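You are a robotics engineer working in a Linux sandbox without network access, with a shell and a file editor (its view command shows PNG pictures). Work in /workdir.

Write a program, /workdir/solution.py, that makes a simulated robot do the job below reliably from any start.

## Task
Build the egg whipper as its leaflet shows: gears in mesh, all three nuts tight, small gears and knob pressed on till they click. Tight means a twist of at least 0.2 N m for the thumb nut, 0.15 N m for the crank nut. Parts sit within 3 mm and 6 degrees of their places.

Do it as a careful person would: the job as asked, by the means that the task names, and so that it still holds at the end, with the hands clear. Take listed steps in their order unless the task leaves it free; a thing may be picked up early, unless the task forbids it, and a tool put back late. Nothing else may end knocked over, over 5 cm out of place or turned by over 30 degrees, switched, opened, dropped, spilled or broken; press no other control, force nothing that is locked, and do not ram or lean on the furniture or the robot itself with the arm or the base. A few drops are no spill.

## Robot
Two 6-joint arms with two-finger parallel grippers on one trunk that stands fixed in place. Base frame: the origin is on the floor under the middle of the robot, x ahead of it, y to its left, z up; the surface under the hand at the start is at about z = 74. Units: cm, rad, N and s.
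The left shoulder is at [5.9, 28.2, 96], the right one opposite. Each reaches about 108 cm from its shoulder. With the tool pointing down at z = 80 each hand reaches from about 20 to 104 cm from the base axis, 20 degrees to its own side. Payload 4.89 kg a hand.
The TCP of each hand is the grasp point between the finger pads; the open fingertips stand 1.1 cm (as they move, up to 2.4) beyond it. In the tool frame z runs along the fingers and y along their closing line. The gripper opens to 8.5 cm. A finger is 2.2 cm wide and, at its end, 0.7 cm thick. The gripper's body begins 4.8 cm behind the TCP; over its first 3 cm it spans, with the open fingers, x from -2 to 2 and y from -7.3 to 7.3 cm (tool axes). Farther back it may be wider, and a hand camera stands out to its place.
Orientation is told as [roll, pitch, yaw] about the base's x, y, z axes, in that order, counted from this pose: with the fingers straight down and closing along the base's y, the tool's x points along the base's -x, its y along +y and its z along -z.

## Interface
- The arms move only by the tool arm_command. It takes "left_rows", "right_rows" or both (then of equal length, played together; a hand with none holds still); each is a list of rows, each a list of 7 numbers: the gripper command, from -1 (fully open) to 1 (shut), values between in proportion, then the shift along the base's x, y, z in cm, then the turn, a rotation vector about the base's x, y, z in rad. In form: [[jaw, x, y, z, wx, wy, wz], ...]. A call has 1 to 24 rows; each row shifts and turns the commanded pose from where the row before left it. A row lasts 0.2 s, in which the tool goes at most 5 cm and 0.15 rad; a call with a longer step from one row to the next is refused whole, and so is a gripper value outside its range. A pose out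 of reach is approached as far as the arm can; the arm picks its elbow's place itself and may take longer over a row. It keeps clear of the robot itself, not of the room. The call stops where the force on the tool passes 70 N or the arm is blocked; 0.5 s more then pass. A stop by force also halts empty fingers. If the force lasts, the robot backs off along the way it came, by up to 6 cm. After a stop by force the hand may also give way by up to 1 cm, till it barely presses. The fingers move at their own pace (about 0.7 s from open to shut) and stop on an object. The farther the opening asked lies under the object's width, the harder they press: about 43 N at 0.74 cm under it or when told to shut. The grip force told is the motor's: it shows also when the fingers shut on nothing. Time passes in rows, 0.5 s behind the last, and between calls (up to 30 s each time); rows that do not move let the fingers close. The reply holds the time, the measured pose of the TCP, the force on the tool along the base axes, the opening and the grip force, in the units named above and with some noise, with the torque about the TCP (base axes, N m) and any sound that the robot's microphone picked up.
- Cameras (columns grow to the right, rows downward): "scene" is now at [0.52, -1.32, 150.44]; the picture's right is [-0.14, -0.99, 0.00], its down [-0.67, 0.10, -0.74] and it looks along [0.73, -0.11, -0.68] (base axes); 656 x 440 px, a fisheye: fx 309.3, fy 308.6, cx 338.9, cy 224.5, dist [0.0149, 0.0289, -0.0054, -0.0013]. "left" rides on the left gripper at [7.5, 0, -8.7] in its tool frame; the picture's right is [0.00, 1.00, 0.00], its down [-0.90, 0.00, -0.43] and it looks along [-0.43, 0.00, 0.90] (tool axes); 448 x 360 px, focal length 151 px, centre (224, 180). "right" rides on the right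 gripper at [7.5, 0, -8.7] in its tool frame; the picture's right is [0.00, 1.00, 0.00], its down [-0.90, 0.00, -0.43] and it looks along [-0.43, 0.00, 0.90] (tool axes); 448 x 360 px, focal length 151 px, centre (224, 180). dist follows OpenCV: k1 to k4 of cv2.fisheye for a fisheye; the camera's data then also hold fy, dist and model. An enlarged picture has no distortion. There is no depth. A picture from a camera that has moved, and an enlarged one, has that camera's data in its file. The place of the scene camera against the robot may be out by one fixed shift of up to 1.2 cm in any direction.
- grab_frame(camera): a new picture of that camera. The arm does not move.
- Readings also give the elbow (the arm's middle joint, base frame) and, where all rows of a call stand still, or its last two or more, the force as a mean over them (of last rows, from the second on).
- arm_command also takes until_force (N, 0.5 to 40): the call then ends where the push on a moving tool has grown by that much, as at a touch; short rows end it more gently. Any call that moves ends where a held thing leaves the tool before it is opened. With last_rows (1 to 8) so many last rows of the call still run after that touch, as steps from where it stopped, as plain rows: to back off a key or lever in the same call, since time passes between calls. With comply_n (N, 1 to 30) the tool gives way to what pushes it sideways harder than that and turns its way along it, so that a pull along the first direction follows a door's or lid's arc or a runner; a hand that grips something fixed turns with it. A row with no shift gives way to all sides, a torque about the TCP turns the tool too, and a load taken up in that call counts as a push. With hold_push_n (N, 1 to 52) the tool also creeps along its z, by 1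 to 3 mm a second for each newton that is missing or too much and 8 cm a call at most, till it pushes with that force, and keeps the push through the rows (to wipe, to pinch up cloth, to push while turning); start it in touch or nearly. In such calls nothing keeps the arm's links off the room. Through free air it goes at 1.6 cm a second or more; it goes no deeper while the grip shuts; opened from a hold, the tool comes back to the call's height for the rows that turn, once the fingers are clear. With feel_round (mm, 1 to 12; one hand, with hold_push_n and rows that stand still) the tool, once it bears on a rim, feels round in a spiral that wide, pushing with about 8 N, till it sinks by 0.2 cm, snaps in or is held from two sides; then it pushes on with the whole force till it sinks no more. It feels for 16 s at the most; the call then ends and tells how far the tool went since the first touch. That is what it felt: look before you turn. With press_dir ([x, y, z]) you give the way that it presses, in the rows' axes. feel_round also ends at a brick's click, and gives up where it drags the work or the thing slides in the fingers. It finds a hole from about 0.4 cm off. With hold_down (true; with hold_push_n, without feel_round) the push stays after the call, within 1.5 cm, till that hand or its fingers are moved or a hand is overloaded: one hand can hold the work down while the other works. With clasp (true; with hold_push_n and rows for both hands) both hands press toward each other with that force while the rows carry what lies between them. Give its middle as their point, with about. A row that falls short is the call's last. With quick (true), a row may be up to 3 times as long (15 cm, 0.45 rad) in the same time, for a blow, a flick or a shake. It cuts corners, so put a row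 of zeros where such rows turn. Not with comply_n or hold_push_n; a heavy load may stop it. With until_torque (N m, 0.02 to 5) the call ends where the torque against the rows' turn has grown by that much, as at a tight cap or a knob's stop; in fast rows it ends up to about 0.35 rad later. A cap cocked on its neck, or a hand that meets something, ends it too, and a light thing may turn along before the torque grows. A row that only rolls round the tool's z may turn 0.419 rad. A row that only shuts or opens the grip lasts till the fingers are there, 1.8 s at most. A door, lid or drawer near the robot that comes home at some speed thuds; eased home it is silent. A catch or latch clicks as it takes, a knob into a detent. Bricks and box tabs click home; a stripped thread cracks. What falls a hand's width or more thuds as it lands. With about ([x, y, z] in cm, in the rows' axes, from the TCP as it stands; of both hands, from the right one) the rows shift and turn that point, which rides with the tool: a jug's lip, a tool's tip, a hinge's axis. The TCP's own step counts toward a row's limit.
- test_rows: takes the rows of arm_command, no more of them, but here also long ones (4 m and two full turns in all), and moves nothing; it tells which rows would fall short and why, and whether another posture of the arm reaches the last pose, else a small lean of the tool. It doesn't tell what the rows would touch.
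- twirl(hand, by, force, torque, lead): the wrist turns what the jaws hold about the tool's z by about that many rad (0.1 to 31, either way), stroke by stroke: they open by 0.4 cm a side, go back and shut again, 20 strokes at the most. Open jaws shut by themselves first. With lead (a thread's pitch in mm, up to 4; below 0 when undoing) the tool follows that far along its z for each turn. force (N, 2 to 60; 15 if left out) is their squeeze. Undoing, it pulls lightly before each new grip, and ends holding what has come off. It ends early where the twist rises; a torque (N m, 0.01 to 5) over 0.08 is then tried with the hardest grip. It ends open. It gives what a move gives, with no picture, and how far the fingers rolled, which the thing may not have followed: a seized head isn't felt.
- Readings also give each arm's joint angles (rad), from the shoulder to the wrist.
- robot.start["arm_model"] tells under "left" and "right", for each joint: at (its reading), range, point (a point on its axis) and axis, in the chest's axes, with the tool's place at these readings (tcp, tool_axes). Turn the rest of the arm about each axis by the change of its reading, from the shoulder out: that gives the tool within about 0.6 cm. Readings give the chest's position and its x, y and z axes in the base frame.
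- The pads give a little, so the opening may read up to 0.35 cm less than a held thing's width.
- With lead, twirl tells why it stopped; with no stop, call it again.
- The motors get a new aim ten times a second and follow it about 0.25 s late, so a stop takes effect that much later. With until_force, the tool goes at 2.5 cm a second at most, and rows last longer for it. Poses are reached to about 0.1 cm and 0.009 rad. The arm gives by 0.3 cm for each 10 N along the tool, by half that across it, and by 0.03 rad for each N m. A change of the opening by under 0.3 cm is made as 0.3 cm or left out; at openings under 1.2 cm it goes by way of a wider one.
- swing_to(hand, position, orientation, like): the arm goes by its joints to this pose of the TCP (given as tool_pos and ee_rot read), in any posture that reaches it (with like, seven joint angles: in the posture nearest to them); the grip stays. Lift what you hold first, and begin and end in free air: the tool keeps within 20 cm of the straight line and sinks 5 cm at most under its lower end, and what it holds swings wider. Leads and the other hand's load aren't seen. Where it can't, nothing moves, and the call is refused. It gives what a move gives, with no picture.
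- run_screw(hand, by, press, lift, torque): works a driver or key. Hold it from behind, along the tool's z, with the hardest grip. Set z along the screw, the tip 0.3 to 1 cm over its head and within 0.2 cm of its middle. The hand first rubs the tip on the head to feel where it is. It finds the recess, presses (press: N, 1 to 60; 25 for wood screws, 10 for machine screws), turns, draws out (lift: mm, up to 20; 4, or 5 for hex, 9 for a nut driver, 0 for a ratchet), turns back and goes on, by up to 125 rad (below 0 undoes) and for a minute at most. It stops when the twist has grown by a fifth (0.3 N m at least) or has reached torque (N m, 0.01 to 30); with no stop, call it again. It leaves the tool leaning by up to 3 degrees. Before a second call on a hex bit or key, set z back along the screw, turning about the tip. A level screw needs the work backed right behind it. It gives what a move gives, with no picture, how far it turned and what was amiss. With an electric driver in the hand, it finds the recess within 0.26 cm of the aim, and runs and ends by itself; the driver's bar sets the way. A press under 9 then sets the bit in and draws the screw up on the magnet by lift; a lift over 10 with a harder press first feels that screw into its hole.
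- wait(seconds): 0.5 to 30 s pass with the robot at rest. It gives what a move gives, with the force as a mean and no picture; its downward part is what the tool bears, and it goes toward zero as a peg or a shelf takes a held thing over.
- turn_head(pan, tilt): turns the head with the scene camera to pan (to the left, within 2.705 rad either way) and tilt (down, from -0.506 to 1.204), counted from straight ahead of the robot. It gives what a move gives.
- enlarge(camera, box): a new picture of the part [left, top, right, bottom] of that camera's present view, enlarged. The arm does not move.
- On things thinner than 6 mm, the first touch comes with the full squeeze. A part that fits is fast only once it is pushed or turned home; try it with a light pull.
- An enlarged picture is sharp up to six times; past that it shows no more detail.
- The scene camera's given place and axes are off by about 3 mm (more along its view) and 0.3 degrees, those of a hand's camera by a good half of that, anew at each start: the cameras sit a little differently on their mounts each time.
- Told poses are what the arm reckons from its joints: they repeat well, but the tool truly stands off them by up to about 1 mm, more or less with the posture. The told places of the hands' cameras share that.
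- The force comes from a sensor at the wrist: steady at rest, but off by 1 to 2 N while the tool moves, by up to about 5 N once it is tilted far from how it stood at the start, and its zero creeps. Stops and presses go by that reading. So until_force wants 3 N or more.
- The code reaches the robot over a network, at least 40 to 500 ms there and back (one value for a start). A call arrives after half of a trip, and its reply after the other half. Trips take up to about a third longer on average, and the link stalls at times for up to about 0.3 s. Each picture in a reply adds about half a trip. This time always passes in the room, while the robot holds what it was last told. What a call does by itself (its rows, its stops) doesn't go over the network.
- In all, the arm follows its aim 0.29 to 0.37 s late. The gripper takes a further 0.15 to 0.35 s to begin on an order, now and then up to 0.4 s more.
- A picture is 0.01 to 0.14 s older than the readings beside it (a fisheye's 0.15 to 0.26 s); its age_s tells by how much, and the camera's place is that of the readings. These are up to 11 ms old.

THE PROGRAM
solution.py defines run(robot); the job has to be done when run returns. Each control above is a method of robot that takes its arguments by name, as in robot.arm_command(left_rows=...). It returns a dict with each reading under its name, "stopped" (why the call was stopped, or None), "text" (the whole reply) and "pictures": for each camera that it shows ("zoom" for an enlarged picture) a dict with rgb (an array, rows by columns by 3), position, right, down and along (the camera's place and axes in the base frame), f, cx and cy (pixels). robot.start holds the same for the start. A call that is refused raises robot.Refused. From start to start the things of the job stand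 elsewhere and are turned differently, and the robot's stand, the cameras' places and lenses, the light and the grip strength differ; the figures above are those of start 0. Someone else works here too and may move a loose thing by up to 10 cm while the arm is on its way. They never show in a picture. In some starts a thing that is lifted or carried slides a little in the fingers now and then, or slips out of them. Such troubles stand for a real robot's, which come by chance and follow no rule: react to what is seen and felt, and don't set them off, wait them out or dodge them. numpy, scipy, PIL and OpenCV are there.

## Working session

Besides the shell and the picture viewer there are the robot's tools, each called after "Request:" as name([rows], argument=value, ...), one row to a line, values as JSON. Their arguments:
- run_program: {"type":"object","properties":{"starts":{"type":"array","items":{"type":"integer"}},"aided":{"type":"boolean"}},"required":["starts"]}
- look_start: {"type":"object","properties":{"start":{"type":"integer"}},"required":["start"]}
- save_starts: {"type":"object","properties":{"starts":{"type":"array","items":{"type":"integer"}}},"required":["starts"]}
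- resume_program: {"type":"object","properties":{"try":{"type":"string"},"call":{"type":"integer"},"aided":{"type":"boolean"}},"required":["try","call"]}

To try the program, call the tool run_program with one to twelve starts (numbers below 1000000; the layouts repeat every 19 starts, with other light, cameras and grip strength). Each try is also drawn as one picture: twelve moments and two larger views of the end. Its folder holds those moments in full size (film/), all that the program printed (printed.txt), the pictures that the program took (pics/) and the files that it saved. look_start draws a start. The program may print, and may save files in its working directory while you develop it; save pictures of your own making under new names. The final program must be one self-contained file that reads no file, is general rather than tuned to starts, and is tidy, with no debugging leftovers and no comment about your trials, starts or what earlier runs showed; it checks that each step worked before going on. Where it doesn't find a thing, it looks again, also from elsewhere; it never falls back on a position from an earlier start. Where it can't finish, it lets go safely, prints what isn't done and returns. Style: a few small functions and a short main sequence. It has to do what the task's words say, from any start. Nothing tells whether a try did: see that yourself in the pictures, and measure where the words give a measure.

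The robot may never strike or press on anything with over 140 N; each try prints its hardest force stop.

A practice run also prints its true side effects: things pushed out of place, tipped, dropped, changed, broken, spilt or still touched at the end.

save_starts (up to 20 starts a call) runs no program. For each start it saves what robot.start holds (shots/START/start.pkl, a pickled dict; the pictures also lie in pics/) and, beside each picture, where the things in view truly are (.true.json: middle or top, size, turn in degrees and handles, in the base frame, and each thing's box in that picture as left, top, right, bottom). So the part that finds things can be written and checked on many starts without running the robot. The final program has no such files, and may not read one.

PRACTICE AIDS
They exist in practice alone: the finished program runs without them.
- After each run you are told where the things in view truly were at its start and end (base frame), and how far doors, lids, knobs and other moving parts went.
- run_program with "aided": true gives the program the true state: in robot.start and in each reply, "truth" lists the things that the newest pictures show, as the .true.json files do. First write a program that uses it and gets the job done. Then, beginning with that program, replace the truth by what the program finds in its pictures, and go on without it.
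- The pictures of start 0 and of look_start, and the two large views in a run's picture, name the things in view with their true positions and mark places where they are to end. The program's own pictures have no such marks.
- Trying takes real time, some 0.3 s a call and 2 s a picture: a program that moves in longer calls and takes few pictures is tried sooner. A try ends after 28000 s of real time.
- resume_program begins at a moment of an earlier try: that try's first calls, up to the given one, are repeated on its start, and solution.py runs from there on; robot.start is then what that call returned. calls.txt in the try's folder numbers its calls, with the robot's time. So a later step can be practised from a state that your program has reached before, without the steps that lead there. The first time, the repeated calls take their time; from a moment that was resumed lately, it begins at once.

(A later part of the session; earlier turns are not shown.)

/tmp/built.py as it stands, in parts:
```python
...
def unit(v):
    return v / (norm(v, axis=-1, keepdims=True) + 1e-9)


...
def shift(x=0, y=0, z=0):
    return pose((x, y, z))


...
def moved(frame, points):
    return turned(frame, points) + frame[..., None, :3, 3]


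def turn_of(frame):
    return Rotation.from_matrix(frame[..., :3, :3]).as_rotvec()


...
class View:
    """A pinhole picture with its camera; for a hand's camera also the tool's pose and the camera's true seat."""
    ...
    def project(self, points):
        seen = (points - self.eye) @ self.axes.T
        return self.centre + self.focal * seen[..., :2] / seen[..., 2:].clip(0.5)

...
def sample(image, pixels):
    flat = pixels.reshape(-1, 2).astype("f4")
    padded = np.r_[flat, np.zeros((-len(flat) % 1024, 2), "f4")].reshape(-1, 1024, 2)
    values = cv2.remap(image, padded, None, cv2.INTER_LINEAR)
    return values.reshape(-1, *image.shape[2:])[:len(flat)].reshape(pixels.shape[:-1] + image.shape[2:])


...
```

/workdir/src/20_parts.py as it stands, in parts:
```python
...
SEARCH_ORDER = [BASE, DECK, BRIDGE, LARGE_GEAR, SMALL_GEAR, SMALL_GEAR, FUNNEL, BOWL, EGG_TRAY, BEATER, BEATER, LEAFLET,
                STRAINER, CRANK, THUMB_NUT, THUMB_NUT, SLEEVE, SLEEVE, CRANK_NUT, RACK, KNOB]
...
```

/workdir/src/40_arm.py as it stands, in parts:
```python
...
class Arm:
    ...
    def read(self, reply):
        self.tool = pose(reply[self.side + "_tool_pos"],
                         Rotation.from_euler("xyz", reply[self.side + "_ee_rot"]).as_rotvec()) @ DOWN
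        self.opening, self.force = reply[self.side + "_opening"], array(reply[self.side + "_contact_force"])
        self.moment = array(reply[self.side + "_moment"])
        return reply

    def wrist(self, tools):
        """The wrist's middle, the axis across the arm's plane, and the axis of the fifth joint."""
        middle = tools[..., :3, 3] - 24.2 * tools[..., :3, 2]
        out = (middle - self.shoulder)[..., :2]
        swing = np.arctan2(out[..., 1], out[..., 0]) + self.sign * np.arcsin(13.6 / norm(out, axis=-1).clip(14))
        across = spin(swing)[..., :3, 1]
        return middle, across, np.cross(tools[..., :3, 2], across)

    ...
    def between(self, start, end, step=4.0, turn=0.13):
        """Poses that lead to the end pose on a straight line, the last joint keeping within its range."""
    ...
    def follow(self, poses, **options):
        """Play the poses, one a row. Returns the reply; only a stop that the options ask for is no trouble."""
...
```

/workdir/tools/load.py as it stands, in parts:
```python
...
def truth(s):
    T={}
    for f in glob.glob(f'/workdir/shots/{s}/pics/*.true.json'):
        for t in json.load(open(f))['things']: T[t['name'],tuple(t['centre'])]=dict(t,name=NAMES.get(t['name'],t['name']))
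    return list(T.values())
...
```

```bash
cd /workdir && cat src/40_arm.py src/50_bench.py
```

```text
# ---------------------------------------------------------------- the arms

DOWN = pose(turn=(0, pi, 0))
CAMERA = array([7.5, 0.0, -8.7])
CAMERA_AXES = array([[0, 1, 0], [-0.9018, 0, -0.4322], [-0.4322, 0, 0.9018]])
WIDE_OPEN = 8.5


def fingertip(opening):
    """How far the fingertips stand beyond the TCP."""
    return np.interp(opening, [0, 1.2, 2.5, 4.2, 6.4, 8.5], [2.39, 2.43, 2.40, 2.22, 1.78, 1.08])


def finger_blocks(opening):
    tip, half = fingertip(opening), opening / 2
    links = min(4.0, 7.3 - half) / 2
    return [one for side in (-1, 1) for one in (
        block(1.1, 0.42, tip - 3.7, tip, y=side * (half + 0.42)),
        block(1.6, 1.1, tip - 5.8, tip - 3.4, y=side * (half + 1.4)),
        block(2.0, links, tip - 8.0, tip - 5.6, y=side * (half + links)))]


def balls(blocks):
    """Balls that fill the blocks: rows of x, y, z, radius."""
    rows = []
    for x, y, half_x, half_y, corner, bottom, top in blocks:
        halves = array([half_x, half_y, (top - bottom) / 2])
        radius = min(halves.min(), 4.0) if corner == 0 else min(max(halves.min(), corner / 3), 4.0)
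        inner = (halves - radius).clip(0)
        centres = grid(*(np.linspace(-h, h, int(np.ceil(1.3 * h / max(radius, 0.5))) + 1) for h in inner))
        rows.append(np.c_[centres + [x, y, (top + bottom) / 2], np.full(len(centres), radius)])
    return np.vstack(rows)


def gripper_balls(opening):
    return balls(finger_blocks(opening) + [
        block(2.0, 6.0 + 0.16 * opening, -10, -5.6), drum(3.9, -26, -8),
        block(3.0, 1.4, -11.5, -8.0, x=6.3), block(1.6, 2.0, -12, -8.2, x=-4.1)])


class Arm:
    """One arm with its gripper and camera."""

    def __init__(self, robot, side):
        self.robot, self.side, self.sign = robot, side, 1 if side == "left" else -1
        self.shoulder = array([6.0, 42.0 * self.sign, 96.0])
        self.rest = shift(38, 53 * self.sign, 112) @ DOWN
        self.mount, self.jaw = None, -1.0
        self.load, self.hold = None, None    # the thing in the fingers, and its pose in the tool's frame
        self.read(robot.start)
        self.aim = self.tool

    def read(self, reply):
        self.tool = pose(reply[self.side + "_tool_pos"],
                         Rotation.from_euler("xyz", reply[self.side + "_ee_rot"]).as_rotvec()) @ DOWN
        self.opening, self.force = reply[self.side + "_opening"], array(reply[self.side + "_contact_force"])
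        self.moment = array(reply[self.side + "_moment"])
        return reply

    def wrist(self, tools):
        """The wrist's middle, the axis across the arm's plane, and the axis of the fifth joint."""
        middle = tools[..., :3, 3] - 24.2 * tools[..., :3, 2]
        out = (middle - self.shoulder)[..., :2]
        swing = np.arctan2(out[..., 1], out[..., 0]) + self.sign * np.arcsin(13.6 / norm(out, axis=-1).clip(14))
        across = spin(swing)[..., :3, 1]
        return middle, across, np.cross(tools[..., :3, 2], across)

    def roll(self, tools):
        """The last joint's angle."""
        fifth = self.wrist(tools)[2]
        return np.arctan2((tools[..., :3, 1] * fifth).sum(-1), -(tools[..., :3, 0] * fifth).sum(-1))

    def reaches(self, tools):
        middle, across, fifth = self.wrist(tools)
        stretch = norm(middle - 10 * unit(fifth) + 13.6 * self.sign * across - self.shoulder, axis=-1)
        return (stretch < 80.7) & (stretch > 24) & (norm(fifth, axis=-1) > 0.4) & (abs(self.roll(tools)) < 2.9)

    def body(self, tools, opening):
        """Balls that stand for the gripper and the wrist: their centres and their radii."""
        hand = gripper_balls(opening)
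        middle, across, fifth = self.wrist(tools)
        joints = [middle - back * unit(fifth) + aside * self.sign * across
                  for back, aside in ((-2, 0), (4, 0), (10, 0), (10, 7), (10, 14))]
        return np.concatenate([moved(tools, hand[:, :3]), np.stack(joints, -2)], -2), np.r_[hand[:, 3], [5.0] * 5]

    def between(self, start, end, step=4.0, turn=0.13):
        """Poses that lead to the end pose on a straight line, the last joint keeping within its range."""
        rolls = self.roll(array([start, end]))
        count = int(1 + max(norm((end - start)[:3, 3]) / step,
                            (abs(rolls[1] - rolls[0]) + 1.2 * norm((end - start)[:3, 2])) / turn))
        share = np.arange(1, count + 1) / count
        poses = start + share[:, None, None] * (end - start)
        z = poses[:, :3, 2] = unit(poses[:, :3, 2])
        back, roll = -unit(self.wrist(poses)[2]), (rolls[0] + share * (rolls[1] - rolls[0]))[:, None]
        poses[:, :3, 0] = np.cos(roll) * back + np.sin(roll) * np.cross(z, back)
        poses[:, :3, 1] = np.cross(z, poses[:, :3, 0])
        return poses

    def follow(self, poses, **options):
        """Play the poses, one a row. Returns the reply; only a stop that the options ask for is no trouble."""
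        for first in range(0, len(poses), 24):
            path = np.r_[[self.aim], poses[first:first + 24]]
            rows = np.c_[np.full(len(path) - 1, self.jaw), np.diff(path[:, :3, 3], axis=0), turn_of(path[1:] @ inv(path[:-1]))]
            reply = self.read(self.robot.arm_command(**{self.side + "_rows": rows.tolist()}, **options))
            self.aim = self.tool if reply["stopped"] or "hold_push_n" in options or "comply_n" in options else path[-1]
            if reply["stopped"]:
                if not options:
                    raise Trouble(f"the {self.side} arm stopped: {reply['stopped']}")
                break
        return reply

    def move(self, goal, step=4.0, **options):
        return self.follow(self.between(self.aim, goal, step), **options)

    def lift(self, height, step=2.0, **options):
        return self.move(shift(z=height) @ self.aim, step, **options)

    def open_to(self, opening):
        self.jaw = float(np.clip(1 - 2 * opening / WIDE_OPEN, -1, 1))
        return self.follow([self.aim])

    def look(self, point, radius):
        """An enlarged picture of what lies within the radius of the point."""
        seen = CAMERA_AXES @ (moved(inv(self.tool), point[None])[0] - CAMERA)
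        middle = (array([224, 180]) + 151.3 * seen[:2] / max(seen[2], 1)).clip(20, [428, 340])
        half = max(30, 160 * radius / max(seen[2], 1)) * array([1.24, 1])
        box = np.r_[middle - half, middle + half].clip(0, [448, 360, 448, 360])
        picture = self.robot.enlarge(camera=self.side, box=[int(edge) for edge in box])["pictures"]["zoom"]
        return View(picture, self.tool, shift() if self.mount is None else self.mount, finger_blocks(self.opening))
# ---------------------------------------------------------------- the bench and the way over it

@dataclass(eq=False)
class Thing:
    kind: Kind
    pose: np.ndarray
    mounted: bool = False


class Bench:
    """The robot, and what is known to stand on the table."""

    def __init__(self, robot):
        self.robot, self.things, self.area = robot, [], None
        self.arms = [Arm(robot, "left"), Arm(robot, "right")]

    def all(self, kind, mounted=False):
        return [thing for thing in self.things if thing.kind is kind and thing.mounted == mounted]

    @property
    def base(self):
        return self.all(BASE, mounted=True)[0]

    def bodies(self, near, reach, skip=None):
        """The solid bodies within reach of the points, but for the thing to skip and what the hands hold."""
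        skipped = [skip] + [arm.load for arm in self.arms]
        return [(thing.kind.blocks, thing.pose) for thing in self.things if thing not in skipped
                and norm(near[..., :2] - thing.pose[:2, 3], axis=-1).min() < reach + thing.kind.radius]

    def gaps(self, arm, tools, opening, skip=None, carried=False):
        """For each pose of the tool, how far each ball of the arm (and its load) keeps from the room."""
        centres, radii = arm.body(tools, opening)
        if carried and arm.load:
            load = balls(arm.load.kind.blocks)
            centres, radii = np.concatenate([centres, moved(tools @ arm.hold, load[:, :3])], -2), np.r_[radii, load[:, 3]]
        gaps = np.minimum(centres[..., 2] - TABLE, self.area[1, 0] - centres[..., 0] if self.area is not None else 99)
        for blocks, frame in self.bodies(centres, 8, skip):
            gaps = np.minimum(gaps, distance(moved(inv(frame), centres), blocks))
        return gaps - radii

    def clearance(self, arm, tools):
        return self.gaps(arm, tools, arm.opening, carried=True).min(-1)

    def route(self, arm, goal):
        """The shortest of some plain routes that keeps clear of everything."""
        ends = array([arm.aim, goal])
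        needed = min(2.0, self.clearance(arm, ends).min() - 0.15)
        inward = unit((arm.shoulder - ends[:, :3, 3]) * [1, 1, 0])
        plans = [[]]
        for height, backs in itertools.product(TABLE + array([8, 12, 16, 20, 24, 28, 33, 39]), itertools.product((0, 6, 15), repeat=2)):
            plans.append([pose(back * way + UP * max(height - end[2, 3], 0)) @ end for end, way, back in zip(ends, inward, backs)])
        for plan in sorted(plans, key=lambda plan: norm(np.diff(array([ends[0], *plan, goal])[:, :3, 3], axis=0), axis=1).sum()):
            legs = [leg for leg in zip([ends[0], *plan], [*plan, goal]) if norm(leg[1] - leg[0]) > 1e-6] or [ends]
            poses = np.concatenate([arm.between(*leg, step=1.5) for leg in legs])
            if arm.reaches(poses[:-1]).all() and self.clearance(arm, poses).min() > needed:
                return np.concatenate([arm.between(*leg) for leg in legs])
        raise Trouble(f"the {arm.side} arm finds no clear way")

    def travel(self, arm, goal):
        for other in self.arms:
            if other is not arm and not other.load:
                self.park(other)
        arm.follow(self.route(arm, goal))

    def park(self, arm):
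        if norm(arm.aim - arm.rest) > 1:
            arm.follow(self.route(arm, arm.rest))

    def vantage(self, arm, tool, points, skip=None):
        """A clear pose near the tool's from which the camera sees the points, as nearly from above as may be."""
        middle = points.mean(0)
        above = (middle - moved(tool, CAMERA[None])[0]) * [1, 1, 0]
        steps = np.arange(-12, 12.1, 2.0)
        tools = pose(grid(steps, steps, [3, 5, 7.5, 10, 14, 19]) + above) @ tool
        eyes = moved(tools, CAMERA[None])[:, 0]
        costs = norm(eyes[:, :2] - middle[:2], axis=1) / (eyes[:, 2] - middle[2]).clip(1) + 0.02 * (eyes[:, 2] - middle[2])
        good = arm.reaches(tools) & (self.clearance(arm, tools) > 1.5)
        if not good.any():
            raise Trouble(f"the {arm.side} camera cannot get a view")
        tools, eyes, costs = tools[good], eyes[good], costs[good]
        bodies = self.bodies(middle, 12, skip) + [(finger_blocks(arm.opening), tools)]
        if arm.load:
            bodies.append((arm.load.kind.blocks, tools @ arm.hold))
        return tools[(costs - 2 * in_sight(eyes, points, bodies).mean(-1)).argmin()]

    def hiding(self, view, thing):
        """The bodies that may hide the thing in this view."""
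        held = [(arm.load.kind.blocks, arm.tool @ arm.hold) for arm in self.arms if arm.load not in (None, thing)]
        return self.bodies(thing.pose[:3, 3], thing.kind.radius + 10, thing) + held


# ---------------------------------------------------------------- finding things

def overview(bench):
    """The whole table from the head's camera, with both arms out of the way."""
    for arm in bench.arms:
        bench.park(arm)
    bench.robot.turn_head(pan=0, tilt=0.8)
    boxes = [[u - 72, v - 72, u + 72, v + 72] for u in (338, 225, 455) for v in (275, 175)]
    return View(mosaic([bench.robot.enlarge(camera="scene", box=box)["pictures"]["zoom"] for box in boxes]))


def survey(bench):
    view = overview(bench)
    bench.area = table_extent(view)
    for kind in SEARCH_ORDER:
        found = candidates(view, kind, bench.area)
        if found and found[0][0] > LEAST_SCORE.get(kind, 0.3):
            bench.things.append(Thing(kind, found[0][1], mounted=kind is BASE))
            view.cover(kind.blocks, found[0][1])


def calibrate(bench, arm):
    """Learn how the hand's camera truly sits, from views of the base at several turns of the wrist."""
    base, views = bench.base, []
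    middle = base.pose[:3, 3] + 5 * UP
    for yaw in (-2.2, -0.7, 0.8, 2.3):
        tool = shift(*middle[:2], TABLE + 24) @ DOWN
        bench.travel(arm, tool @ spin(yaw - arm.roll(tool)))
        views.append(arm.look(middle, 13))
    _, frame = candidates(views[0], BASE, middle[:2] + array([[-4, -4], [4, 4]]))[0]
    frame, _ = refine(views, BASE, frame, (0.5, 0.5, 0.2, 0.003, 0.003, 0.05), [])

    def mount(x):
        return pose(CAMERA + x[6:9], x[9:]) @ pose(-CAMERA)

    edges = [visible(view, BASE.edges, frame, [(BASE.blocks, frame)]) for view in views]
    frame[2, 3] = TABLE
    x, support = fit(views, edges, lambda x, view: view.tool @ inv(view.tool @ mount(x)) @ nudged(frame, x[:6]),
                     array([0.5, 0.5, 0.01, 0.002, 0.002, 0.05, 0.3, 0.3, 0.3, 0.006, 0.006, 0.006]), window=0.6)
    if support < 0.6:
        raise Trouble(f"the {arm.side} camera does not see the base well")
    arm.mount, base.pose = mount(x), nudged(frame, x[:6])
```

```bash
cd /workdir && cat src/60_hands.py tools/dev.py tools/m1.py tools/build.sh tools/load.py
```

```text
# ---------------------------------------------------------------- picking up and putting down

def grasps(thing):
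    """The poses of the tool that would grip the thing where it lies, one list for each pitch."""
    grip, frame = GRIPS[thing.kind], thing.pose
    if frame[2, 2] > 0.7:
        frames, below = frame @ spin(grip.yaws) @ pose(grip.point, (grip.lean, 0, 0)), grip.below
        if thing.kind.period > pi:
            frames = frame @ pose(grip.point) @ spin(grip.yaws)
    else:
        point = moved(frame, array([grip.point]))[0]
        frames = pose(point) @ spin(np.arctan2(frame[1, 2], frame[0, 2]) + array(ACROSS))
        below = min(point[2] - TABLE - 0.2, 1.5)
    out = []
    for pitch in grip.pitches:
        sine = np.sin(pitch)
        aside = np.clip(1.4 * sine, -0.45, 0.45)
        depth = (below - (1.1 - abs(aside)) * abs(sine)) / np.cos(pitch)
        out.append(frames @ pose(turn=(0, pitch, 0)) @ DOWN @ shift(aside, 0, depth - fingertip(grip.width)))
    return out


def awkwardness(bench, arm, tools, opening, thing):
    """How tight each pose of the tool is for the arm; infinite where it cannot be taken."""
    gaps = bench.gaps(arm, tools, opening, skip=thing)
    cost = np.log1p(np.exp(-gaps / 0.8).sum(-1)) + 0.03 * arm.roll(tools) ** 2 + 2.5 * (1 + tools[:, 2, 2]) ** 0.5
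    able = arm.reaches(tools) & arm.reaches(shift(z=6) @ tools) & (gaps.min(-1) > -0.1) & (tools[:, 2, 2] < -0.45)
    return np.where(able, cost, np.inf)


def choose_grasp(bench, thing, seats, arms, upright=False):
    """The best arm, grasp and seat for the thing; None if no grasp serves both where it lies and where it goes."""
    width, plans = GRIPS[thing.kind].width, []
    for arm, tools in itertools.product(arms, grasps(thing)):
        costs = awkwardness(bench, arm, tools, width + 1.3, thing) + 0.04 * abs(tools[:, 1, 3] - arm.shoulder[1])
        costs += 0.1 * norm((tools - arm.aim)[:, :3, :3], axis=(1, 2))
        for i in np.argsort(costs)[:2]:
            there = seats @ inv(thing.pose) @ tools[i]
            if np.isfinite(costs[i]) and not (upright and there[0, 2, 2] > -0.998):
                totals = costs[i] + awkwardness(bench, arm, there, width + 0.8, thing)
                plans.append((totals.min(), arm, tools[i], seats[totals.argmin()]))
    best = min(plans, key=lambda plan: plan[0], default=(np.inf,))
    return best[1:] if np.isfinite(best[0]) else None


def middle_of(thing):
    return moved(thing.pose, thing.kind.middle[None])[0]


def resting_spread(kind):
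    return array([0.2, 0.2, 0.1 + 8 * kind.lean, 0.004 + kind.lean, 0.004 + kind.lean, 0.08])


def inspect(bench, arm, thing, tool):
    """Look down on a loose thing and measure it; returns the view."""
    kind = thing.kind
    bench.travel(arm, bench.vantage(arm, tool, moved(thing.pose, thinned(kind.edges, 16)[:, :3]), thing))
    for reach in (3.5, 13):
        found = candidates(arm.look(middle_of(thing), kind.span + reach), kind, thing.pose[:2, 3] + array([[-1], [1]]) * (reach + 2), 4)
        if found:
            guess = Thing(kind, found[0][1])
            view = arm.look(middle_of(guess), kind.span + 0.7)
            frame, support = refine([view], kind, guess.pose, resting_spread(kind), bench.hiding(view, thing))
            if support > 0.55:
                thing.pose = frame
                return view
    raise Trouble(f"the {kind.name} is not where it was")


def feel_down(arm, depth, force=4.0, step=0.25):
    """Go down by the depth, or until something is touched; returns how much of the way is left."""
    goal = arm.aim[2, 3] - depth
    reply = arm.lift(-depth, step, until_force=force)
    return arm.tool[2, 3] - goal if reply["stopped"] else 0.0


def check_hold(bench, arm, spread=(0.03, 0.03, 0.03, 0.01, 0.01, 0.01)):
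    """Measure how the load sits in the fingers; it may have slid."""
    thing, before = arm.load, arm.tool @ arm.hold
    if abs(arm.opening - GRIPS[thing.kind].width + 0.1) > 0.35:
        raise Trouble(f"the {thing.kind.name} is not in the fingers")
    thing.pose = before
    view = arm.look(middle_of(thing), thing.kind.span + 1.2)
    thing.pose, support = refine([view], thing.kind, before, spread, [])
    if support < 0.6:
        thing.pose, support = refine([view], thing.kind, before, (0.6, 0.6, 0.8, 0.2, 0.2, 0.2), [])
    if support < 0.5:
        raise Trouble(f"the {thing.kind.name} has shifted in the fingers")
    arm.hold = inv(arm.tool) @ thing.pose


def pick(bench, thing, seats, upright=False):
    """Take the thing up so that it can go to one of the seats; returns the arm and that seat."""
    kind, grip = thing.kind, GRIPS[thing.kind]
    arm, tool, _ = choose_grasp(bench, thing, seats, bench.arms, upright)
    arm.jaw = 1 - 2 * min(grip.width + 1.4, WIDE_OPEN) / WIDE_OPEN
    first = inspect(bench, arm, thing, tool)
    arm, tool, seat = choose_grasp(bench, thing, seats, [arm], upright)
    bench.travel(arm, shift(z=grip.below + 2.5) @ tool)
    view = arm.look(middle_of(thing), kind.span + 0.7)
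    hold = inv(tool) @ thing.pose
    thing.pose, support = refine([first, view], kind, thing.pose, resting_spread(kind) / 2, bench.hiding(view, thing))
    if support < 0.55:
        raise Trouble(f"the {kind.name} has moved")
    tool = thing.pose @ inv(hold)
    arm.move(shift(z=grip.below + 1.5) @ tool)
    if feel_down(arm, grip.below + 1.5, 5.0, 0.4) > 0.2:
        raise Trouble(f"the fingers met something beside the {kind.name}")
    hold = inv(arm.tool) @ thing.pose
    arm.open_to(0)
    arm.load, arm.hold = thing, hold
    arm.lift(3.0, 0.7)
    check_hold(bench, arm, (0.05, 0.05, 0.05, 0.02, 0.02, 0.03))
    return arm, seat
# ======== development harness (not part of the final program)
import pickle as _pk, time as _tm, os as _os, sys as _sys
np.set_printoptions(precision=3, suppress=True, linewidth=170)
class _Robot:
    def __init__(s, r): s._r, s.n, s.start, s.Refused = r, 0, r.start, r.Refused
    def __getattr__(s, name):
        f = getattr(s._r, name)
        def call(**k):
            out = f(**k); s.n += 1; s.t = out.get('time')
            side = 'left' if 'left_rows' in k or k.get('hand') == 'left' else 'right'
            opts = {a: b for a, b in k.items() if not a.endswith('_rows')}
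            first = out['text'].split('\n')
            sound = [l for l in first if 'sound' in l.lower() or 'heard' in l.lower()]
            if name in ('arm_command', 'twirl', 'wait') and (opts or out['stopped'] or sound or name != 'arm_command'):
                log('  #%d %s %s z=%.2f F=%s M=%s open=%.2f %s %s' % (s.n, name[:5], opts, out[side + '_tool_pos'][2], np.round(out[side + '_contact_force'], 1), np.round(out[side + '_moment'], 2), out[side + '_opening'], (out['stopped'] or '')[:70], sound or ''))
            s.last = out
            return out
        return call
_LOG = open('log.txt', 'w')
def log(*a): print(*a, file=_LOG, flush=True)
_N = [0]
def _draw(views, kind, frame, edges, tag):
    for v in views[-1:]:
        im = v.rgb.clip(0, 255).astype('u1').copy(); uv, n, ok = v.outline(placed(frame, visible(v, edges, frame, [(kind.blocks, frame)])))
        for a in uv[ok]: cv2.circle(im, tuple(int(x) for x in a * 16), 14, (0, 255, 0), -1, cv2.LINE_AA, 4)
        cv2.putText(im, tag, (3, 14), 0, .5, (255, 0, 255), 1); cv2.imwrite('v%03d.jpg' % _N[0], im[..., ::-1])
_refine = refine
def refine(views, kind, frame, spread, bodies, edges=None):
    F, sup = _refine(views, kind, frame, spread, bodies, edges); _N[0] += 1
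    log('  v%03d fit %s n=%d sup=%.2f at %s d=%s tilt=%s dyaw=%.3f' % (_N[0], kind.name, len(views), sup, F[:3, 3], (F - frame)[:3, 3], F[:2, 2], turn_of(F @ inv(frame))[2]))
    _draw(views, kind, F, kind.edges if edges is None else edges, '%d %s %.2f' % (_N[0], kind.name, sup))
    if _KEEP: _pk.dump(([(v.rgb.clip(0,255).astype('u1'), v.eye, v.axes, v.focal, v.centre, v.tool, v.gripper) for v in views], kind.name, frame, spread, bodies, F), open('f%03d.pkl' % _N[0], 'wb'))
    return F, sup
_KEEP = True
_KINDS = {k.name: k for k in SEARCH_ORDER}
def save_state(b, name):
    st = dict(things=[(t.kind.name, t.pose, t.mounted) for t in b.things], area=b.area, call=b.robot.n + _BASECALL[0],
              arms=[(a.mount, a.jaw, a.aim, b.things.index(a.load) if a.load else None, a.hold) for a in b.arms])
    _pk.dump(st, open('state_%s.pkl' % name, 'wb')); log('== %s done: call %d t=%s real=%.0f' % (name, st['call'], b.robot.t, _tm.time() - _T0))
_BASECALL = [0]; _T0 = _tm.time()
def load_state(b, path):
    st = _pk.load(open(path, 'rb')); b.things = [Thing(_KINDS[n], p, m) for n, p, m in st['things']]; b.area = st['area']; _BASECALL[0] = st['call']
    for a, (m, j, aim, l, h) in zip(b.arms, st['arms']): a.mount, a.jaw, a.aim, a.load, a.hold = m, j, aim, None if l is None else b.things[l], h
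def put(bench, arm, seat, entry):
    thing=arm.load
    bench.travel(arm, shift(z=entry+1.0) @ seat @ inv(arm.hold))
    check_hold(bench, arm)
    arm.move(shift(z=entry+.6) @ seat @ inv(arm.hold))
    left=feel_down(arm, entry+.6+.6)
    log('left',left-.6, 'part z', (arm.tool@arm.hold)[2,3]-TABLE)
    thing.pose=arm.tool@arm.hold
    arm.open_to(GRIPS[thing.kind].width+1.0); arm.load=None; thing.mounted=True
    arm.lift(4)
    v=arm.look(middle_of(thing),thing.kind.span+1)
    thing.pose,_=refine([v],thing.kind,thing.pose,(.2,.2,.2,.03,.03,.03),bench.hiding(v,thing))
    log('in base',(inv(bench.base.pose)@thing.pose)[:3,3])
def run(robot):
    bench=Bench(_Robot(robot))
    survey(bench)
    for t in bench.things: log(t.kind.name,t.pose[:3,3])
    for arm in bench.arms:
        calibrate(bench,arm); log('mount',moved(arm.mount,CAMERA[None])-CAMERA,turn_of(arm.mount),bench.base.pose[:3,3],yaw_of(bench.base.pose))
    save_state(bench,'cal')
    W=bench.base.pose; ALL=spin(np.arange(24)*pi/12)
    arm,seat=pick(bench,bench.all(BOWL)[0],W@shift(z=1.2)@ALL); put(bench,arm,seat,13.2)
    save_state(bench,'bowl')
    arm,seat=pick(bench,bench.all(DECK)[0],W@shift(z=9.2)[None]); put(bench,arm,seat,5.2)
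    save_state(bench,'deck')
    for at in BEATER_HOLES:
        arm,seat=pick(bench,bench.all(BEATER)[0],W@shift(*at,3.2)@ALL); put(bench,arm,seat,6.5)
    save_state(bench,'beaters')
#!/bin/bash
# usage: build.sh [dev main file]; concatenates src/*.py (+ optional dev tail) into solution.py
cd /workdir
first=1; : > /tmp/built.py
for f in src/[0-9]*.py "$@"; do [ $first = 1 ] || printf '\n\n' >> /tmp/built.py; first=0; cat $f >> /tmp/built.py; done
python3 -m py_compile /tmp/built.py && cp /tmp/built.py solution.py && wc -l solution.py
"""exec the src files into a namespace for offline tests"""
import glob,sys,pickle,json,time
sys.path.insert(0,'/workdir/tools')
from mont import mont
for _f in sorted(glob.glob('/workdir/src/[0-9]*.py')):
    exec(compile(open(_f).read(),_f,'exec'),globals())
np.set_printoptions(precision=3,suppress=True,linewidth=160)
def survey(s): return pickle.load(open(glob.glob(f'/workdir/runs/00[67]_start{19+s}/sv.pkl')[0],'rb'))
NAMES={'whipper base':'base','whipper bowl':'bowl','gear deck':'deck','bridge plate':'bridge','spacer sleeve':'sleeve','crank arm':'crank','yolk strainer':'strainer','crank knob':'knob'}
def truth(s):
    T={}
    for f in glob.glob(f'/workdir/shots/{s}/pics/*.true.json'):
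        for t in json.load(open(f))['things']: T[t['name'],tuple(t['centre'])]=dict(t,name=NAMES.get(t['name'],t['name']))
    return list(T.values())
def draw(v,E,im=None,z=1,col=(0,255,0)):
    if im is None: im=cv2.resize(v.rgb.clip(0,255).astype('u1'),None,fx=z,fy=z,interpolation=cv2.INTER_CUBIC)
    uv,n,ok=v.outline(E)
    for a in uv[ok]: cv2.circle(im,tuple(int(x) for x in ((a+.5)*z-.5)*16),16,col,-1,cv2.LINE_AA,4)
    return im
```

```bash
cd /workdir && python3 - <<'EOF'
import re
p='src/40_arm.py'; s=open(p).read()
old=s[s.index("    def between("):s.index("    def follow(")]
new='''    def between(self, start, end, step=4.0):
        """Poses that lead to the end pose on a straight line, the last joint keeping within its range."""
        rolls = self.roll(array([start, end]))
        count = int(1 + norm((end - start)[:3, 3]) / step)
        while True:
            share = np.arange(count + 1) / count
            poses = start + share[:, None, None] * (end - start)
            z = poses[:, :3, 2] = unit(poses[:, :3, 2])
            back, roll = -unit(self.wrist(poses)[2]), (rolls[0] + share * (rolls[1] - rolls[0]))[:, None]
            poses[:, :3, 0] = np.cos(roll) * back + np.sin(roll) * np.cross(z, back)
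            poses[:, :3, 1] = np.cross(z, poses[:, :3, 0])
            sharpest = norm(turn_of(poses[1:] @ inv(poses[:-1])), axis=1).max() / 0.14
            if sharpest < 1 or count > 200:
                return poses[1:]
            count = int(count * min(sharpest, 3)) + 1

'''
open(p,'w').write(s.replace(old,new))
EOF
tools/build.sh tools/dev.py tools/m1.py; ls runs runs/005_start0 | head -50
```

```text
1047 solution.py
runs:
002_start1
003_start0
004_start0
005_start0
006_start19
006_start20
006_start21
006_start22
006_start23
006_start24
006_start25
006_start26
006_start27
006_start28
007_start29
007_start30
007_start31
007_start32
007_start33
007_start34
007_start35
007_start36
007_start37
008_start0

runs/005_start0:
calls.txt
film
film.png
pics
printed.txt
solution.py
sv.pkl
```

Request:
run_program(starts=[0])

```text
start 0: the program crashed; ended at 131 s after 65 calls; force stops 0; side effects: none; picture: runs/009_start0/film.png
truly, at the start (base frame, cm): whipper base middle [50.4, -4.7, 81.2], turned 104.0 degrees; whipper bowl middle [57.3, -26.9, 77.8], turned -71.0 degrees; gear deck middle [47.9, 19.6, 76.2], turned -4.0 degrees; bridge plate middle [70.0, 17.7, 75.8], turned -100.0 degrees; beater middle [85.7, -41.4, 78.2], turned 165.0 degrees; beater middle [63.9, -39.7, 78.2], turned 174.0 degrees; large gear middle [71.4, -10.2, 78.5], turned 31.0 degrees; spacer sleeve middle [60.8, 35.2, 75.3], turned -49.0 degrees; spacer sleeve middle [45.0, 30.0, 75.3], turned -47.0 degrees; crank arm middle [71.3, 0.9, 75.2], turned -61.0 degrees; funnel middle [95.5, -29.4, 77.3], turned -68.0 degrees; yolk strainer middle [82.7, -34.4, 74.9], turned 80.0 degrees; small gear middle [38.3, -26.9, 74.8], turned -76.0 degrees; small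 gear middle [42.5, -35.1, 74.8], turned 21.0 degrees; thumb nut middle [79.0, 27.4, 74.8], turned -52.0 degrees; thumb nut middle [42.3, 40.8, 74.8], turned 52.0 degrees
truly, at the end (base frame, cm): whipper base middle [50.4, -4.7, 81.2], turned 104.0 degrees; whipper bowl middle [49.9, -4.8, 79.4], turned 131.0 degrees; gear deck middle [49.8, -4.8, 84.5], turned 104.0 degrees; bridge plate middle [70.0, 17.7, 75.8], turned -100.0 degrees; beater middle [85.7, -41.4, 78.2], turned 165.0 degrees; beater middle [63.9, -39.7, 78.2], turned 174.0 degrees; large gear middle [71.4, -10.2, 78.5], turned 31.0 degrees; spacer sleeve middle [60.8, 35.2, 75.3], turned -49.0 degrees; spacer sleeve middle [45.0, 30.0, 75.3], turned -47.0 degrees; crank arm middle [71.3, 0.9, 75.2], turned -61.0 degrees; funnel middle [95.5, -29.4, 77.3], turned -68.0 degrees; yolk strainer middle [82.7, -34.4, 74.9], turned 80.0 degrees; small gear middle [38.3, -26.9, 74.8], turned -76.0 degrees; small gear middle [42.5, -35.1, 74.8], turned 21.0 degrees; thumb nut middle [79.0, 27.4, 74.8], turned -52.0 degrees; thumb nut middle [42.3, 40.8, 74.8], turned 52.0 degrees
Traceback (most recent call last):
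  File "solution.py", line 1046, in run
    arm,seat=pick(bench,bench.all(BEATER)[0],W@shift(*at,3.2)@ALL); put(bench,arm,seat,6.5)
             ~~~~^^^^^^^^^^^^^^^^^^^^^^^^^^^^^^^^^^^^^^^^^^^^^^^^^
  File "solution.py", line 953, in pick
    arm, tool, _ = choose_grasp(bench, thing, seats, bench.arms, upright)
    ^^^^^^^^^^^^
TypeError: cannot unpack non-iterable NoneType object
```

```bash
cd /workdir/runs/009_start0 && cat log.txt; ls; cat calls.txt | cut -c1-150 | head -80
```

```text
base [50.979 -4.291 74.   ]
deck [49.661 20.207 74.366]
bridge [69.788 18.629 75.197]
large gear [72.722 -9.746 74.   ]
small gear [ 39.442 -26.349  74.   ]
small gear [ 43.652 -34.486  74.   ]
funnel [ 96.825 -29.005  74.   ]
bowl [ 58.507 -26.438  74.   ]
egg tray [ 64.651 -51.625  74.   ]
beater [ 85.903 -40.561  74.8  ]
beater [ 64.227 -38.719  74.8  ]
leaflet [85.586 -1.45  74.   ]
strainer [ 84.119 -33.986  74.   ]
crank [71.317  3.794 74.   ]
thumb nut [43.634 41.437 74.   ]
thumb nut [80.611 28.042 74.   ]
sleeve [46.312 30.563 74.   ]
sleeve [62.295 35.792 74.   ]
crank nut [90.722 23.172 74.   ]
rack [ 73.557 -27.518  74.   ]
knob [55.442 36.603 75.15 ]
  v001 fit base n=4 sup=0.69 at [49.792 -4.78  73.951] d=[-0.009 -0.12  -0.049] tilt=[0.    0.002] dyaw=-0.002
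mount [[ 0.137 -0.021 -0.223]] [0.    0.001 0.   ] [49.846 -4.807 74.   ] 1.8076034969330497
  v002 fit base n=4 sup=0.67 at [49.92  -4.643 74.016] d=[0.16  0.091 0.016] tilt=[0.002 0.002] dyaw=-0.000
mount [[ 0.158 -0.023 -0.155]] [0.002 0.001 0.   ] [49.927 -4.753 74.   ] 1.8092709804187248
== cal done: call 27 t=None real=60
  v003 fit bowl n=1 sup=0.98 at [ 57.456 -26.897  74.081] d=[ 0.    -0.014  0.081] tilt=[-0.003 -0.004] dyaw=0.000
  v004 fit bowl n=2 sup=0.83 at [ 57.456 -26.901  74.083] d=[-0.    -0.004  0.002] tilt=[-0.004 -0.004] dyaw=-0.000
  #34 arm_c {'until_force': 5.0} z=81.96 F=[ 0.  -0.4  0.6] M=[ 0.06 -0.02  0.  ] open=1.71  
  v005 fit bowl n=1 sup=0.38 at [ 57.458 -26.912  77.069] d=[-0.002  0.004 -0.001] tilt=[-0.005  0.   ] dyaw=-0.000
  v006 fit bowl n=1 sup=0.90 at [ 57.545 -27.045  76.655] d=[ 0.085 -0.129 -0.416] tilt=[-0.008 -0.002] dyaw=0.000
  v007 fit bowl n=1 sup=0.81 at [49.932 -4.694 89.244] d=[ 0.01  -0.009  0.004] tilt=[ 0.007 -0.004] dyaw=-0.000
  #42 arm_c {'until_force': 4.0} z=91.11 F=[-0.3  0.  -1.3] M=[0.02 0.02 0.  ] open=0.39  
  #43 arm_c {'until_force': 4.0} z=85.09 F=[-0.3 -0.1 -1.7] M=[-0.01 -0.01  0.01] open=0.39  
  #44 arm_c {'until_force': 4.0} z=83.61 F=[-0.2  0.2 -1.2] M=[-0.02 -0.01  0.02] open=0.39 stopped in row 8 (right hand): the force on the tool changed by as muc 
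left 0.17786403606766898 part z 1.4314034879276107
  v008 fit bowl n=1 sup=0.82 at [50.149 -4.644 75.342] d=[ 0.117  0.055 -0.089] tilt=[-0.012 -0.02 ] dyaw=-0.000
in base [ 0.053 -0.241  1.343]
== bowl done: call 47 t=None real=98
  v009 fit deck n=1 sup=1.00 at [47.991 19.429 74.901] d=[-0.024  0.023  0.165] tilt=[-0.048  0.088] dyaw=-0.007
  v010 fit deck n=2 sup=0.98 at [47.987 19.447 74.925] d=[-0.004  0.017  0.024] tilt=[-0.048  0.091] dyaw=-0.001
  #55 arm_c {'until_force': 5.0} z=78.74 F=[-0.3 -0.7  1.2] M=[ 0.1  -0.04  0.03] open=1.99  
  v011 fit deck n=1 sup=1.00 at [47.973 19.445 77.92 ] d=[-0.012  0.022  0.019] tilt=[-0.048  0.096] dyaw=0.001
  v012 fit deck n=1 sup=0.91 at [49.757 -4.83  89.417] d=[ 0.022 -0.027 -0.018] tilt=[-0.002  0.002] dyaw=0.003
  #62 arm_c {'until_force': 4.0} z=90.22 F=[ 0.2 -0.5 -0.8] M=[ 0.1  -0.04  0.  ] open=0.59 stopped in row 11 (left hand): the force on the tool changed by as muc 
left 3.7380627082985938 part z 12.95819184802562
  v013 fit deck n=1 sup=0.35 at [49.81  -4.796 86.946] d=[-0.08  -0.019 -0.012] tilt=[0.066 0.012] dyaw=-0.003
in base [-0.022  0.128 12.946]
== deck done: call 65 t=None real=122
calls.txt
f001.pkl
f002.pkl
f003.pkl
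f004.pkl
f005.pkl
f006.pkl
f007.pkl
f008.pkl
f009.pkl
f010.pkl
f011.pkl
f012.pkl
f013.pkl
film
film.png
log.txt
pics
printed.txt
solution.py
state_bowl.pkl
state_cal.pkl
state_deck.pkl
v001.jpg
v002.jpg
v003.jpg
v004.jpg
v005.jpg
v006.jpg
v007.jpg
v008.jpg
v009.jpg
v010.jpg
v011.jpg
v012.jpg
v013.jpg
1 2.9 s arm_command
2 5.3 s arm_command
3 6.6 s turn_head
4 6.8 s enlarge
5 7.0 s enlarge
6 7.3 s enlarge
7 7.5 s enlarge
8 7.8 s enlarge
9 8.0 s enlarge
10 29.9 s arm_command
11 30.0 s enlarge
12 33.1 s arm_command
13 33.3 s enlarge
14 36.3 s arm_command
15 36.5 s enlarge
16 39.6 s arm_command
17 39.8 s enlarge
18 46.1 s arm_command
19 47.0 s arm_command
20 52.2 s arm_command
21 52.4 s enlarge
22 55.5 s arm_command
23 55.6 s enlarge
24 58.7 s arm_command
25 58.8 s enlarge
26 61.9 s arm_command
27 62.1 s enlarge
28 66.1 s arm_command
29 66.3 s enlarge
30 66.7 s enlarge
31 68.3 s arm_command
32 68.5 s enlarge
33 69.6 s arm_command
34 71.8 s arm_command
35 73.4 s arm_command
36 75.1 s arm_command
37 75.3 s enlarge
38 81.5 s arm_command
39 84.1 s arm_command
40 84.3 s enlarge
41 85.3 s arm_command
42 90.9 s arm_command
43 96.5 s arm_command
44 98.8 s arm_command
45 100.8 s arm_command
46 102.2 s arm_command
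47 102.3 s enlarge
48 106.5 s arm_command
49 109.8 s arm_command
50 110.0 s enlarge
51 110.4 s enlarge
52 112.4 s arm_command
53 112.5 s enlarge
54 113.7 s arm_command
55 115.9 s arm_command
56 117.5 s arm_command
57 119.2 s arm_command
58 119.4 s enlarge
59 124.1 s arm_command
60 124.2 s enlarge
61 125.4 s arm_command
62 128.2 s arm_command
63 129.6 s arm_command
64 130.9 s arm_command
65 131.1 s enlarge
```

View /workdir/runs/009_start0/film.png

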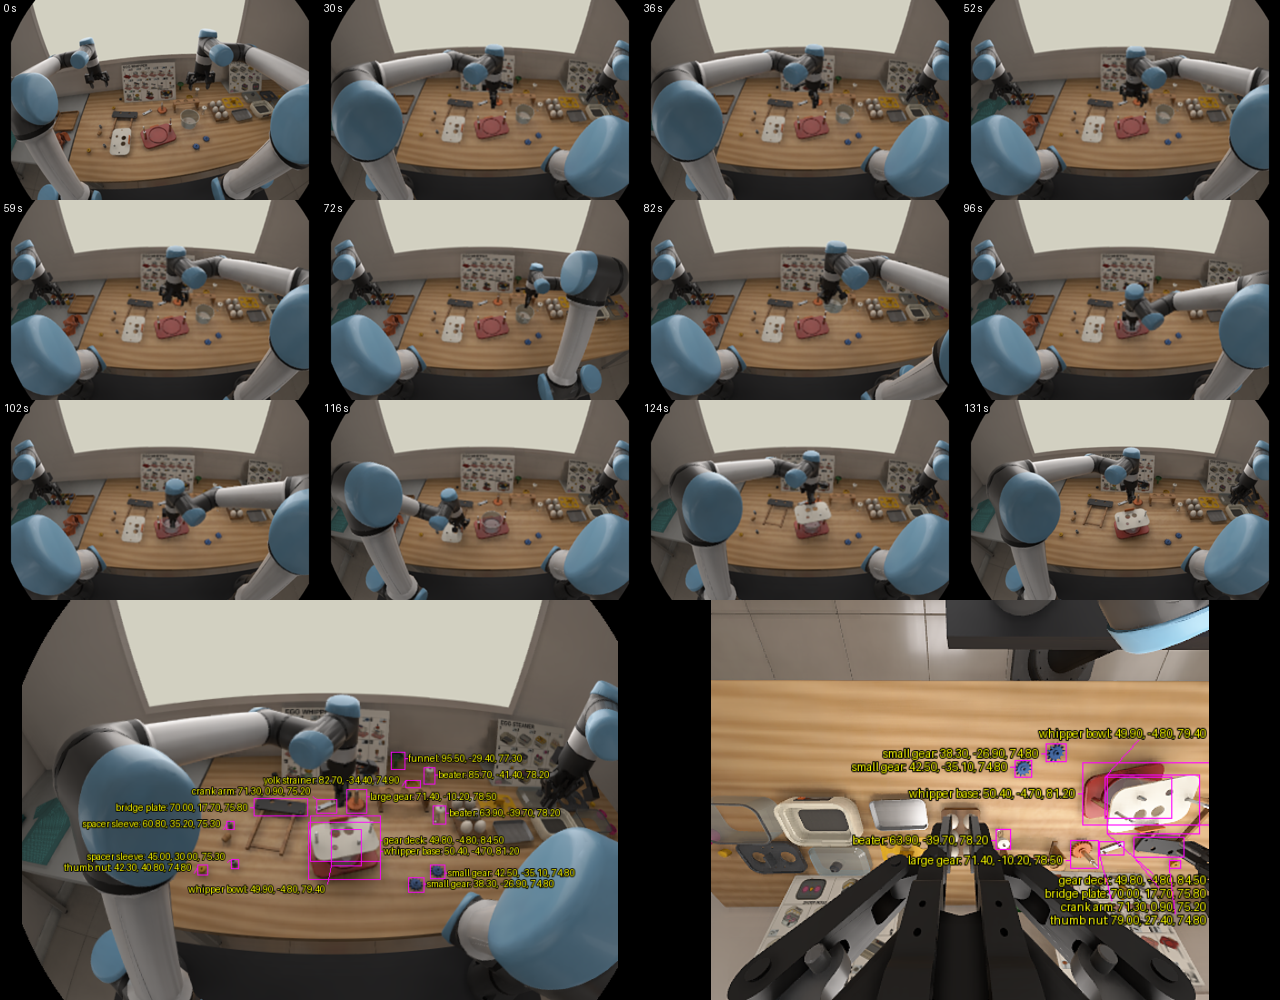

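```bash
cd /workdir && cat tools/mont.py; cat > tools/vv.py <<'EOF'
"""vv.py RUN n n n ... -> /tmp/vv.png montage of overlay pics"""
import sys,cv2,glob,numpy as np
run=glob.glob(f'/workdir/runs/{int(sys.argv[1]):03d}_*')[0] if sys.argv[1].isdigit() else sys.argv[1]
ims=[cv2.imread(f'{run}/v{int(n):03d}.jpg') for n in sys.argv[2:]]
W,H=448,360
def fit(im):
    s=min(W/im.shape[1],H/im.shape[0]); im=cv2.resize(im,None,fx=s,fy=s); o=np.zeros((H,W,3),'u1'); o[:im.shape[0],:im.shape[1]]=im[:H,:W]; return o
ims=[fit(i) for i in ims]; c=min(3,len(ims))
while len(ims)%c: ims.append(ims[0]*0)
cv2.imwrite('/tmp/vv.png',np.vstack([np.hstack(ims[i:i+c]) for i in range(0,len(ims),c)]))
EOF
python3 tools/vv.py 9 1 3 6 7 8 11 12 13 4
```

```text
import sys
from PIL import Image, ImageDraw
def mont(files,out,cols=2,size=None,labels=None):
    ims=[Image.open(f).convert('RGB') if isinstance(f,str) else Image.fromarray(f) for f in files]
    if size: ims=[m.resize((size,int(m.height*size/m.width)),Image.LANCZOS) for m in ims]
    w=max(m.width for m in ims);h=max(m.height for m in ims)
    o=Image.new('RGB',(w*cols,h*((len(ims)+cols-1)//cols)))
    d=ImageDraw.Draw(o)
    for i,m in enumerate(ims):
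        o.paste(m,((i%cols)*w,(i//cols)*h))
        l=labels[i] if labels else (files[i][-30:] if isinstance(files[i],str) else str(i))
        d.text(((i%cols)*w+3,(i//cols)*h+2),str(l),fill=(255,255,0))
    o.save(out)
if __name__=='__main__':
    mont(sys.argv[3:],'/tmp/a.png',int(sys.argv[1]),int(sys.argv[2]) or None)
```

View /tmp/vv.png

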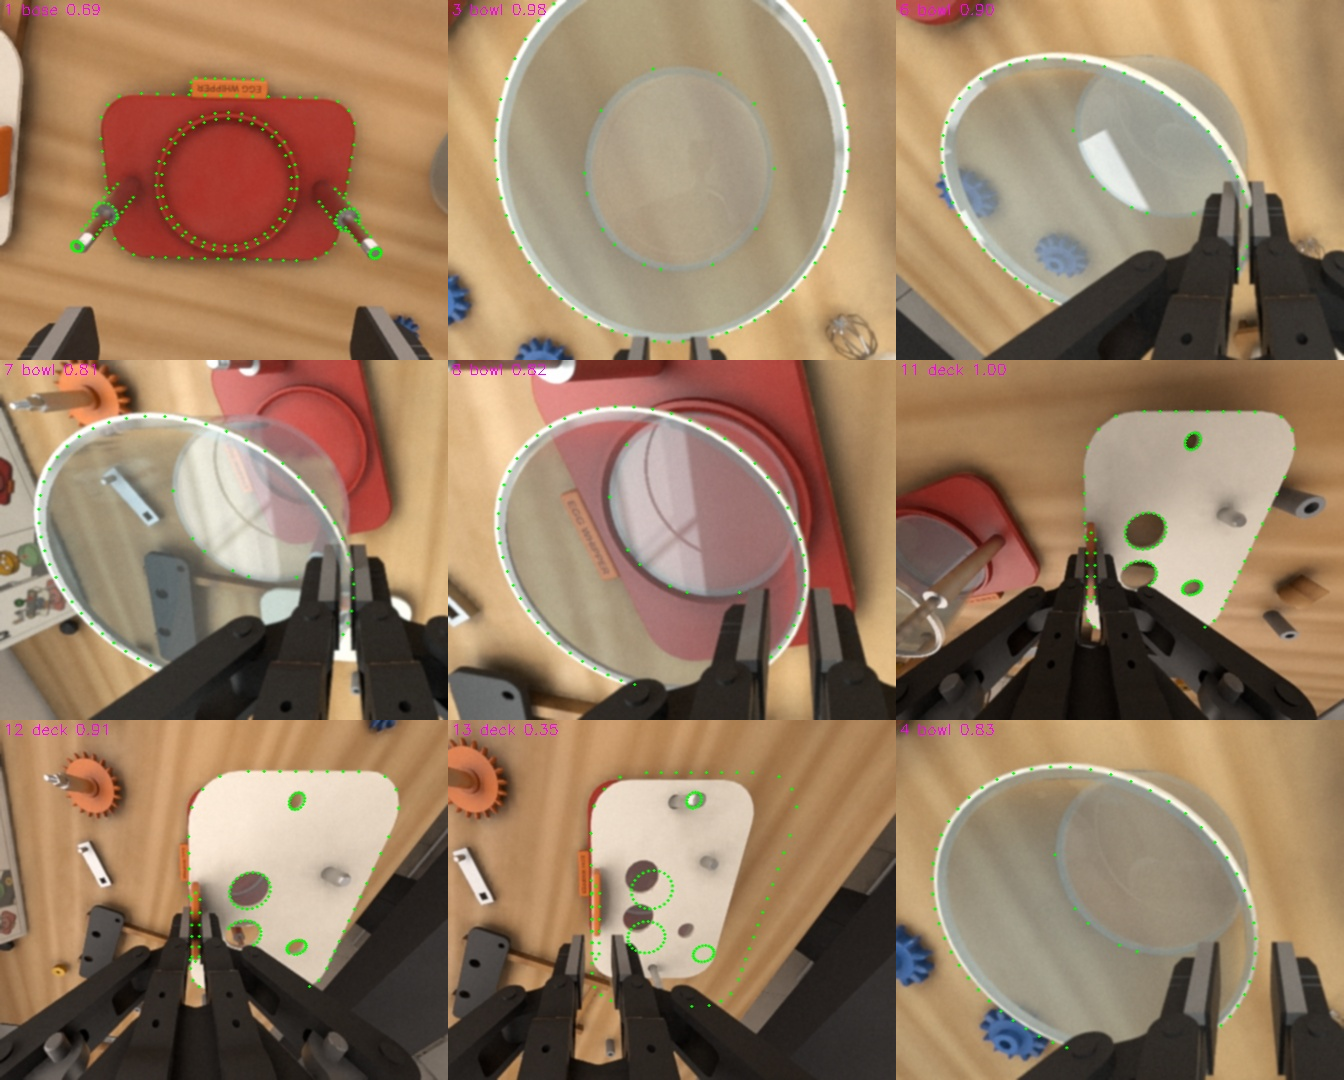

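```bash
cd /workdir && cat >> tools/load.py <<'EOF'
KINDS={k.name:k for k in SEARCH_ORDER}
def fitfile(run,n):
    vs,name,frame,spread,bodies,F=pickle.load(open(glob.glob(f'/workdir/runs/{run:03d}_*')[0]+f'/f{n:03d}.pkl','rb')); out=[]
    for rgb,eye,axes,focal,centre,tool,gr in vs:
        v=View.__new__(View); v.rgb=rgb.astype('f4'); v.eye,v.axes,v.focal,v.centre,v.tool,v.gripper=eye,axes,focal,centre,tool,gr; v.open=np.ones(rgb.shape[:2],'f4'); v.cache={}; out.append(v)
    return out,KINDS[name],frame,spread,bodies,F
def radial(v,F,z,r0,r1,a0=0,a1=2*pi,x=0,y=0,n=360,m=120):
    a=np.linspace(a0,a1,n); r=np.linspace(r0,r1,m)
    P=np.stack([x+r[:,None]*np.cos(a),y+r[:,None]*np.sin(a),z+0*r[:,None]*a],-1)
    return sample(v.rgb,v.project(moved(F,P.reshape(-1,3))).reshape(m,n,2)).clip(0,255).astype('u1')
EOF
cat > /tmp/a.py <<'EOF'
exec(open('/workdir/tools/load.py').read())
print([t for t in truth(0) if t['name'] in('bowl','base')])
vs,k,fr,sp,b,F=fitfile(9,4); F=shift(57.456,-26.9,74)
ims=[radial(v,F,7.6,5.7,6.7,n=900,m=100) for v in vs]+[radial(v,F,0,5.0,6.0,n=900,m=100) for v in vs]
vs,k,fr,sp,b,F=fitfile(9,2); F=shift(49.927,-4.753,74)
ims+=[radial(v,F,1.85,5.2,6.2,n=900,m=100) for v in vs[:2]]
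for im in ims: im[::10,::12]=(0,255,0); im[0]=0
cv2.imwrite('/tmp/a.png',np.vstack(ims)[...,::-1])
EOF
python3 /tmp/a.py
```

```text
[{'name': 'base', 'centre': [50.4, -4.7, 81.2], 'size': [21.0, 15.6, 14.4], 'yaw': 104.0, 'tilt': 0, 'foot_top_z': [74.0, 88.4], 'box': [0, 0, 116, 92]}, {'name': 'bowl', 'centre': [57.3, -26.9, 77.8], 'size': [12.5, 12.5, 7.6], 'yaw': -71.0, 'tilt': 0, 'foot_top_z': [74.0, 81.5]}]
```

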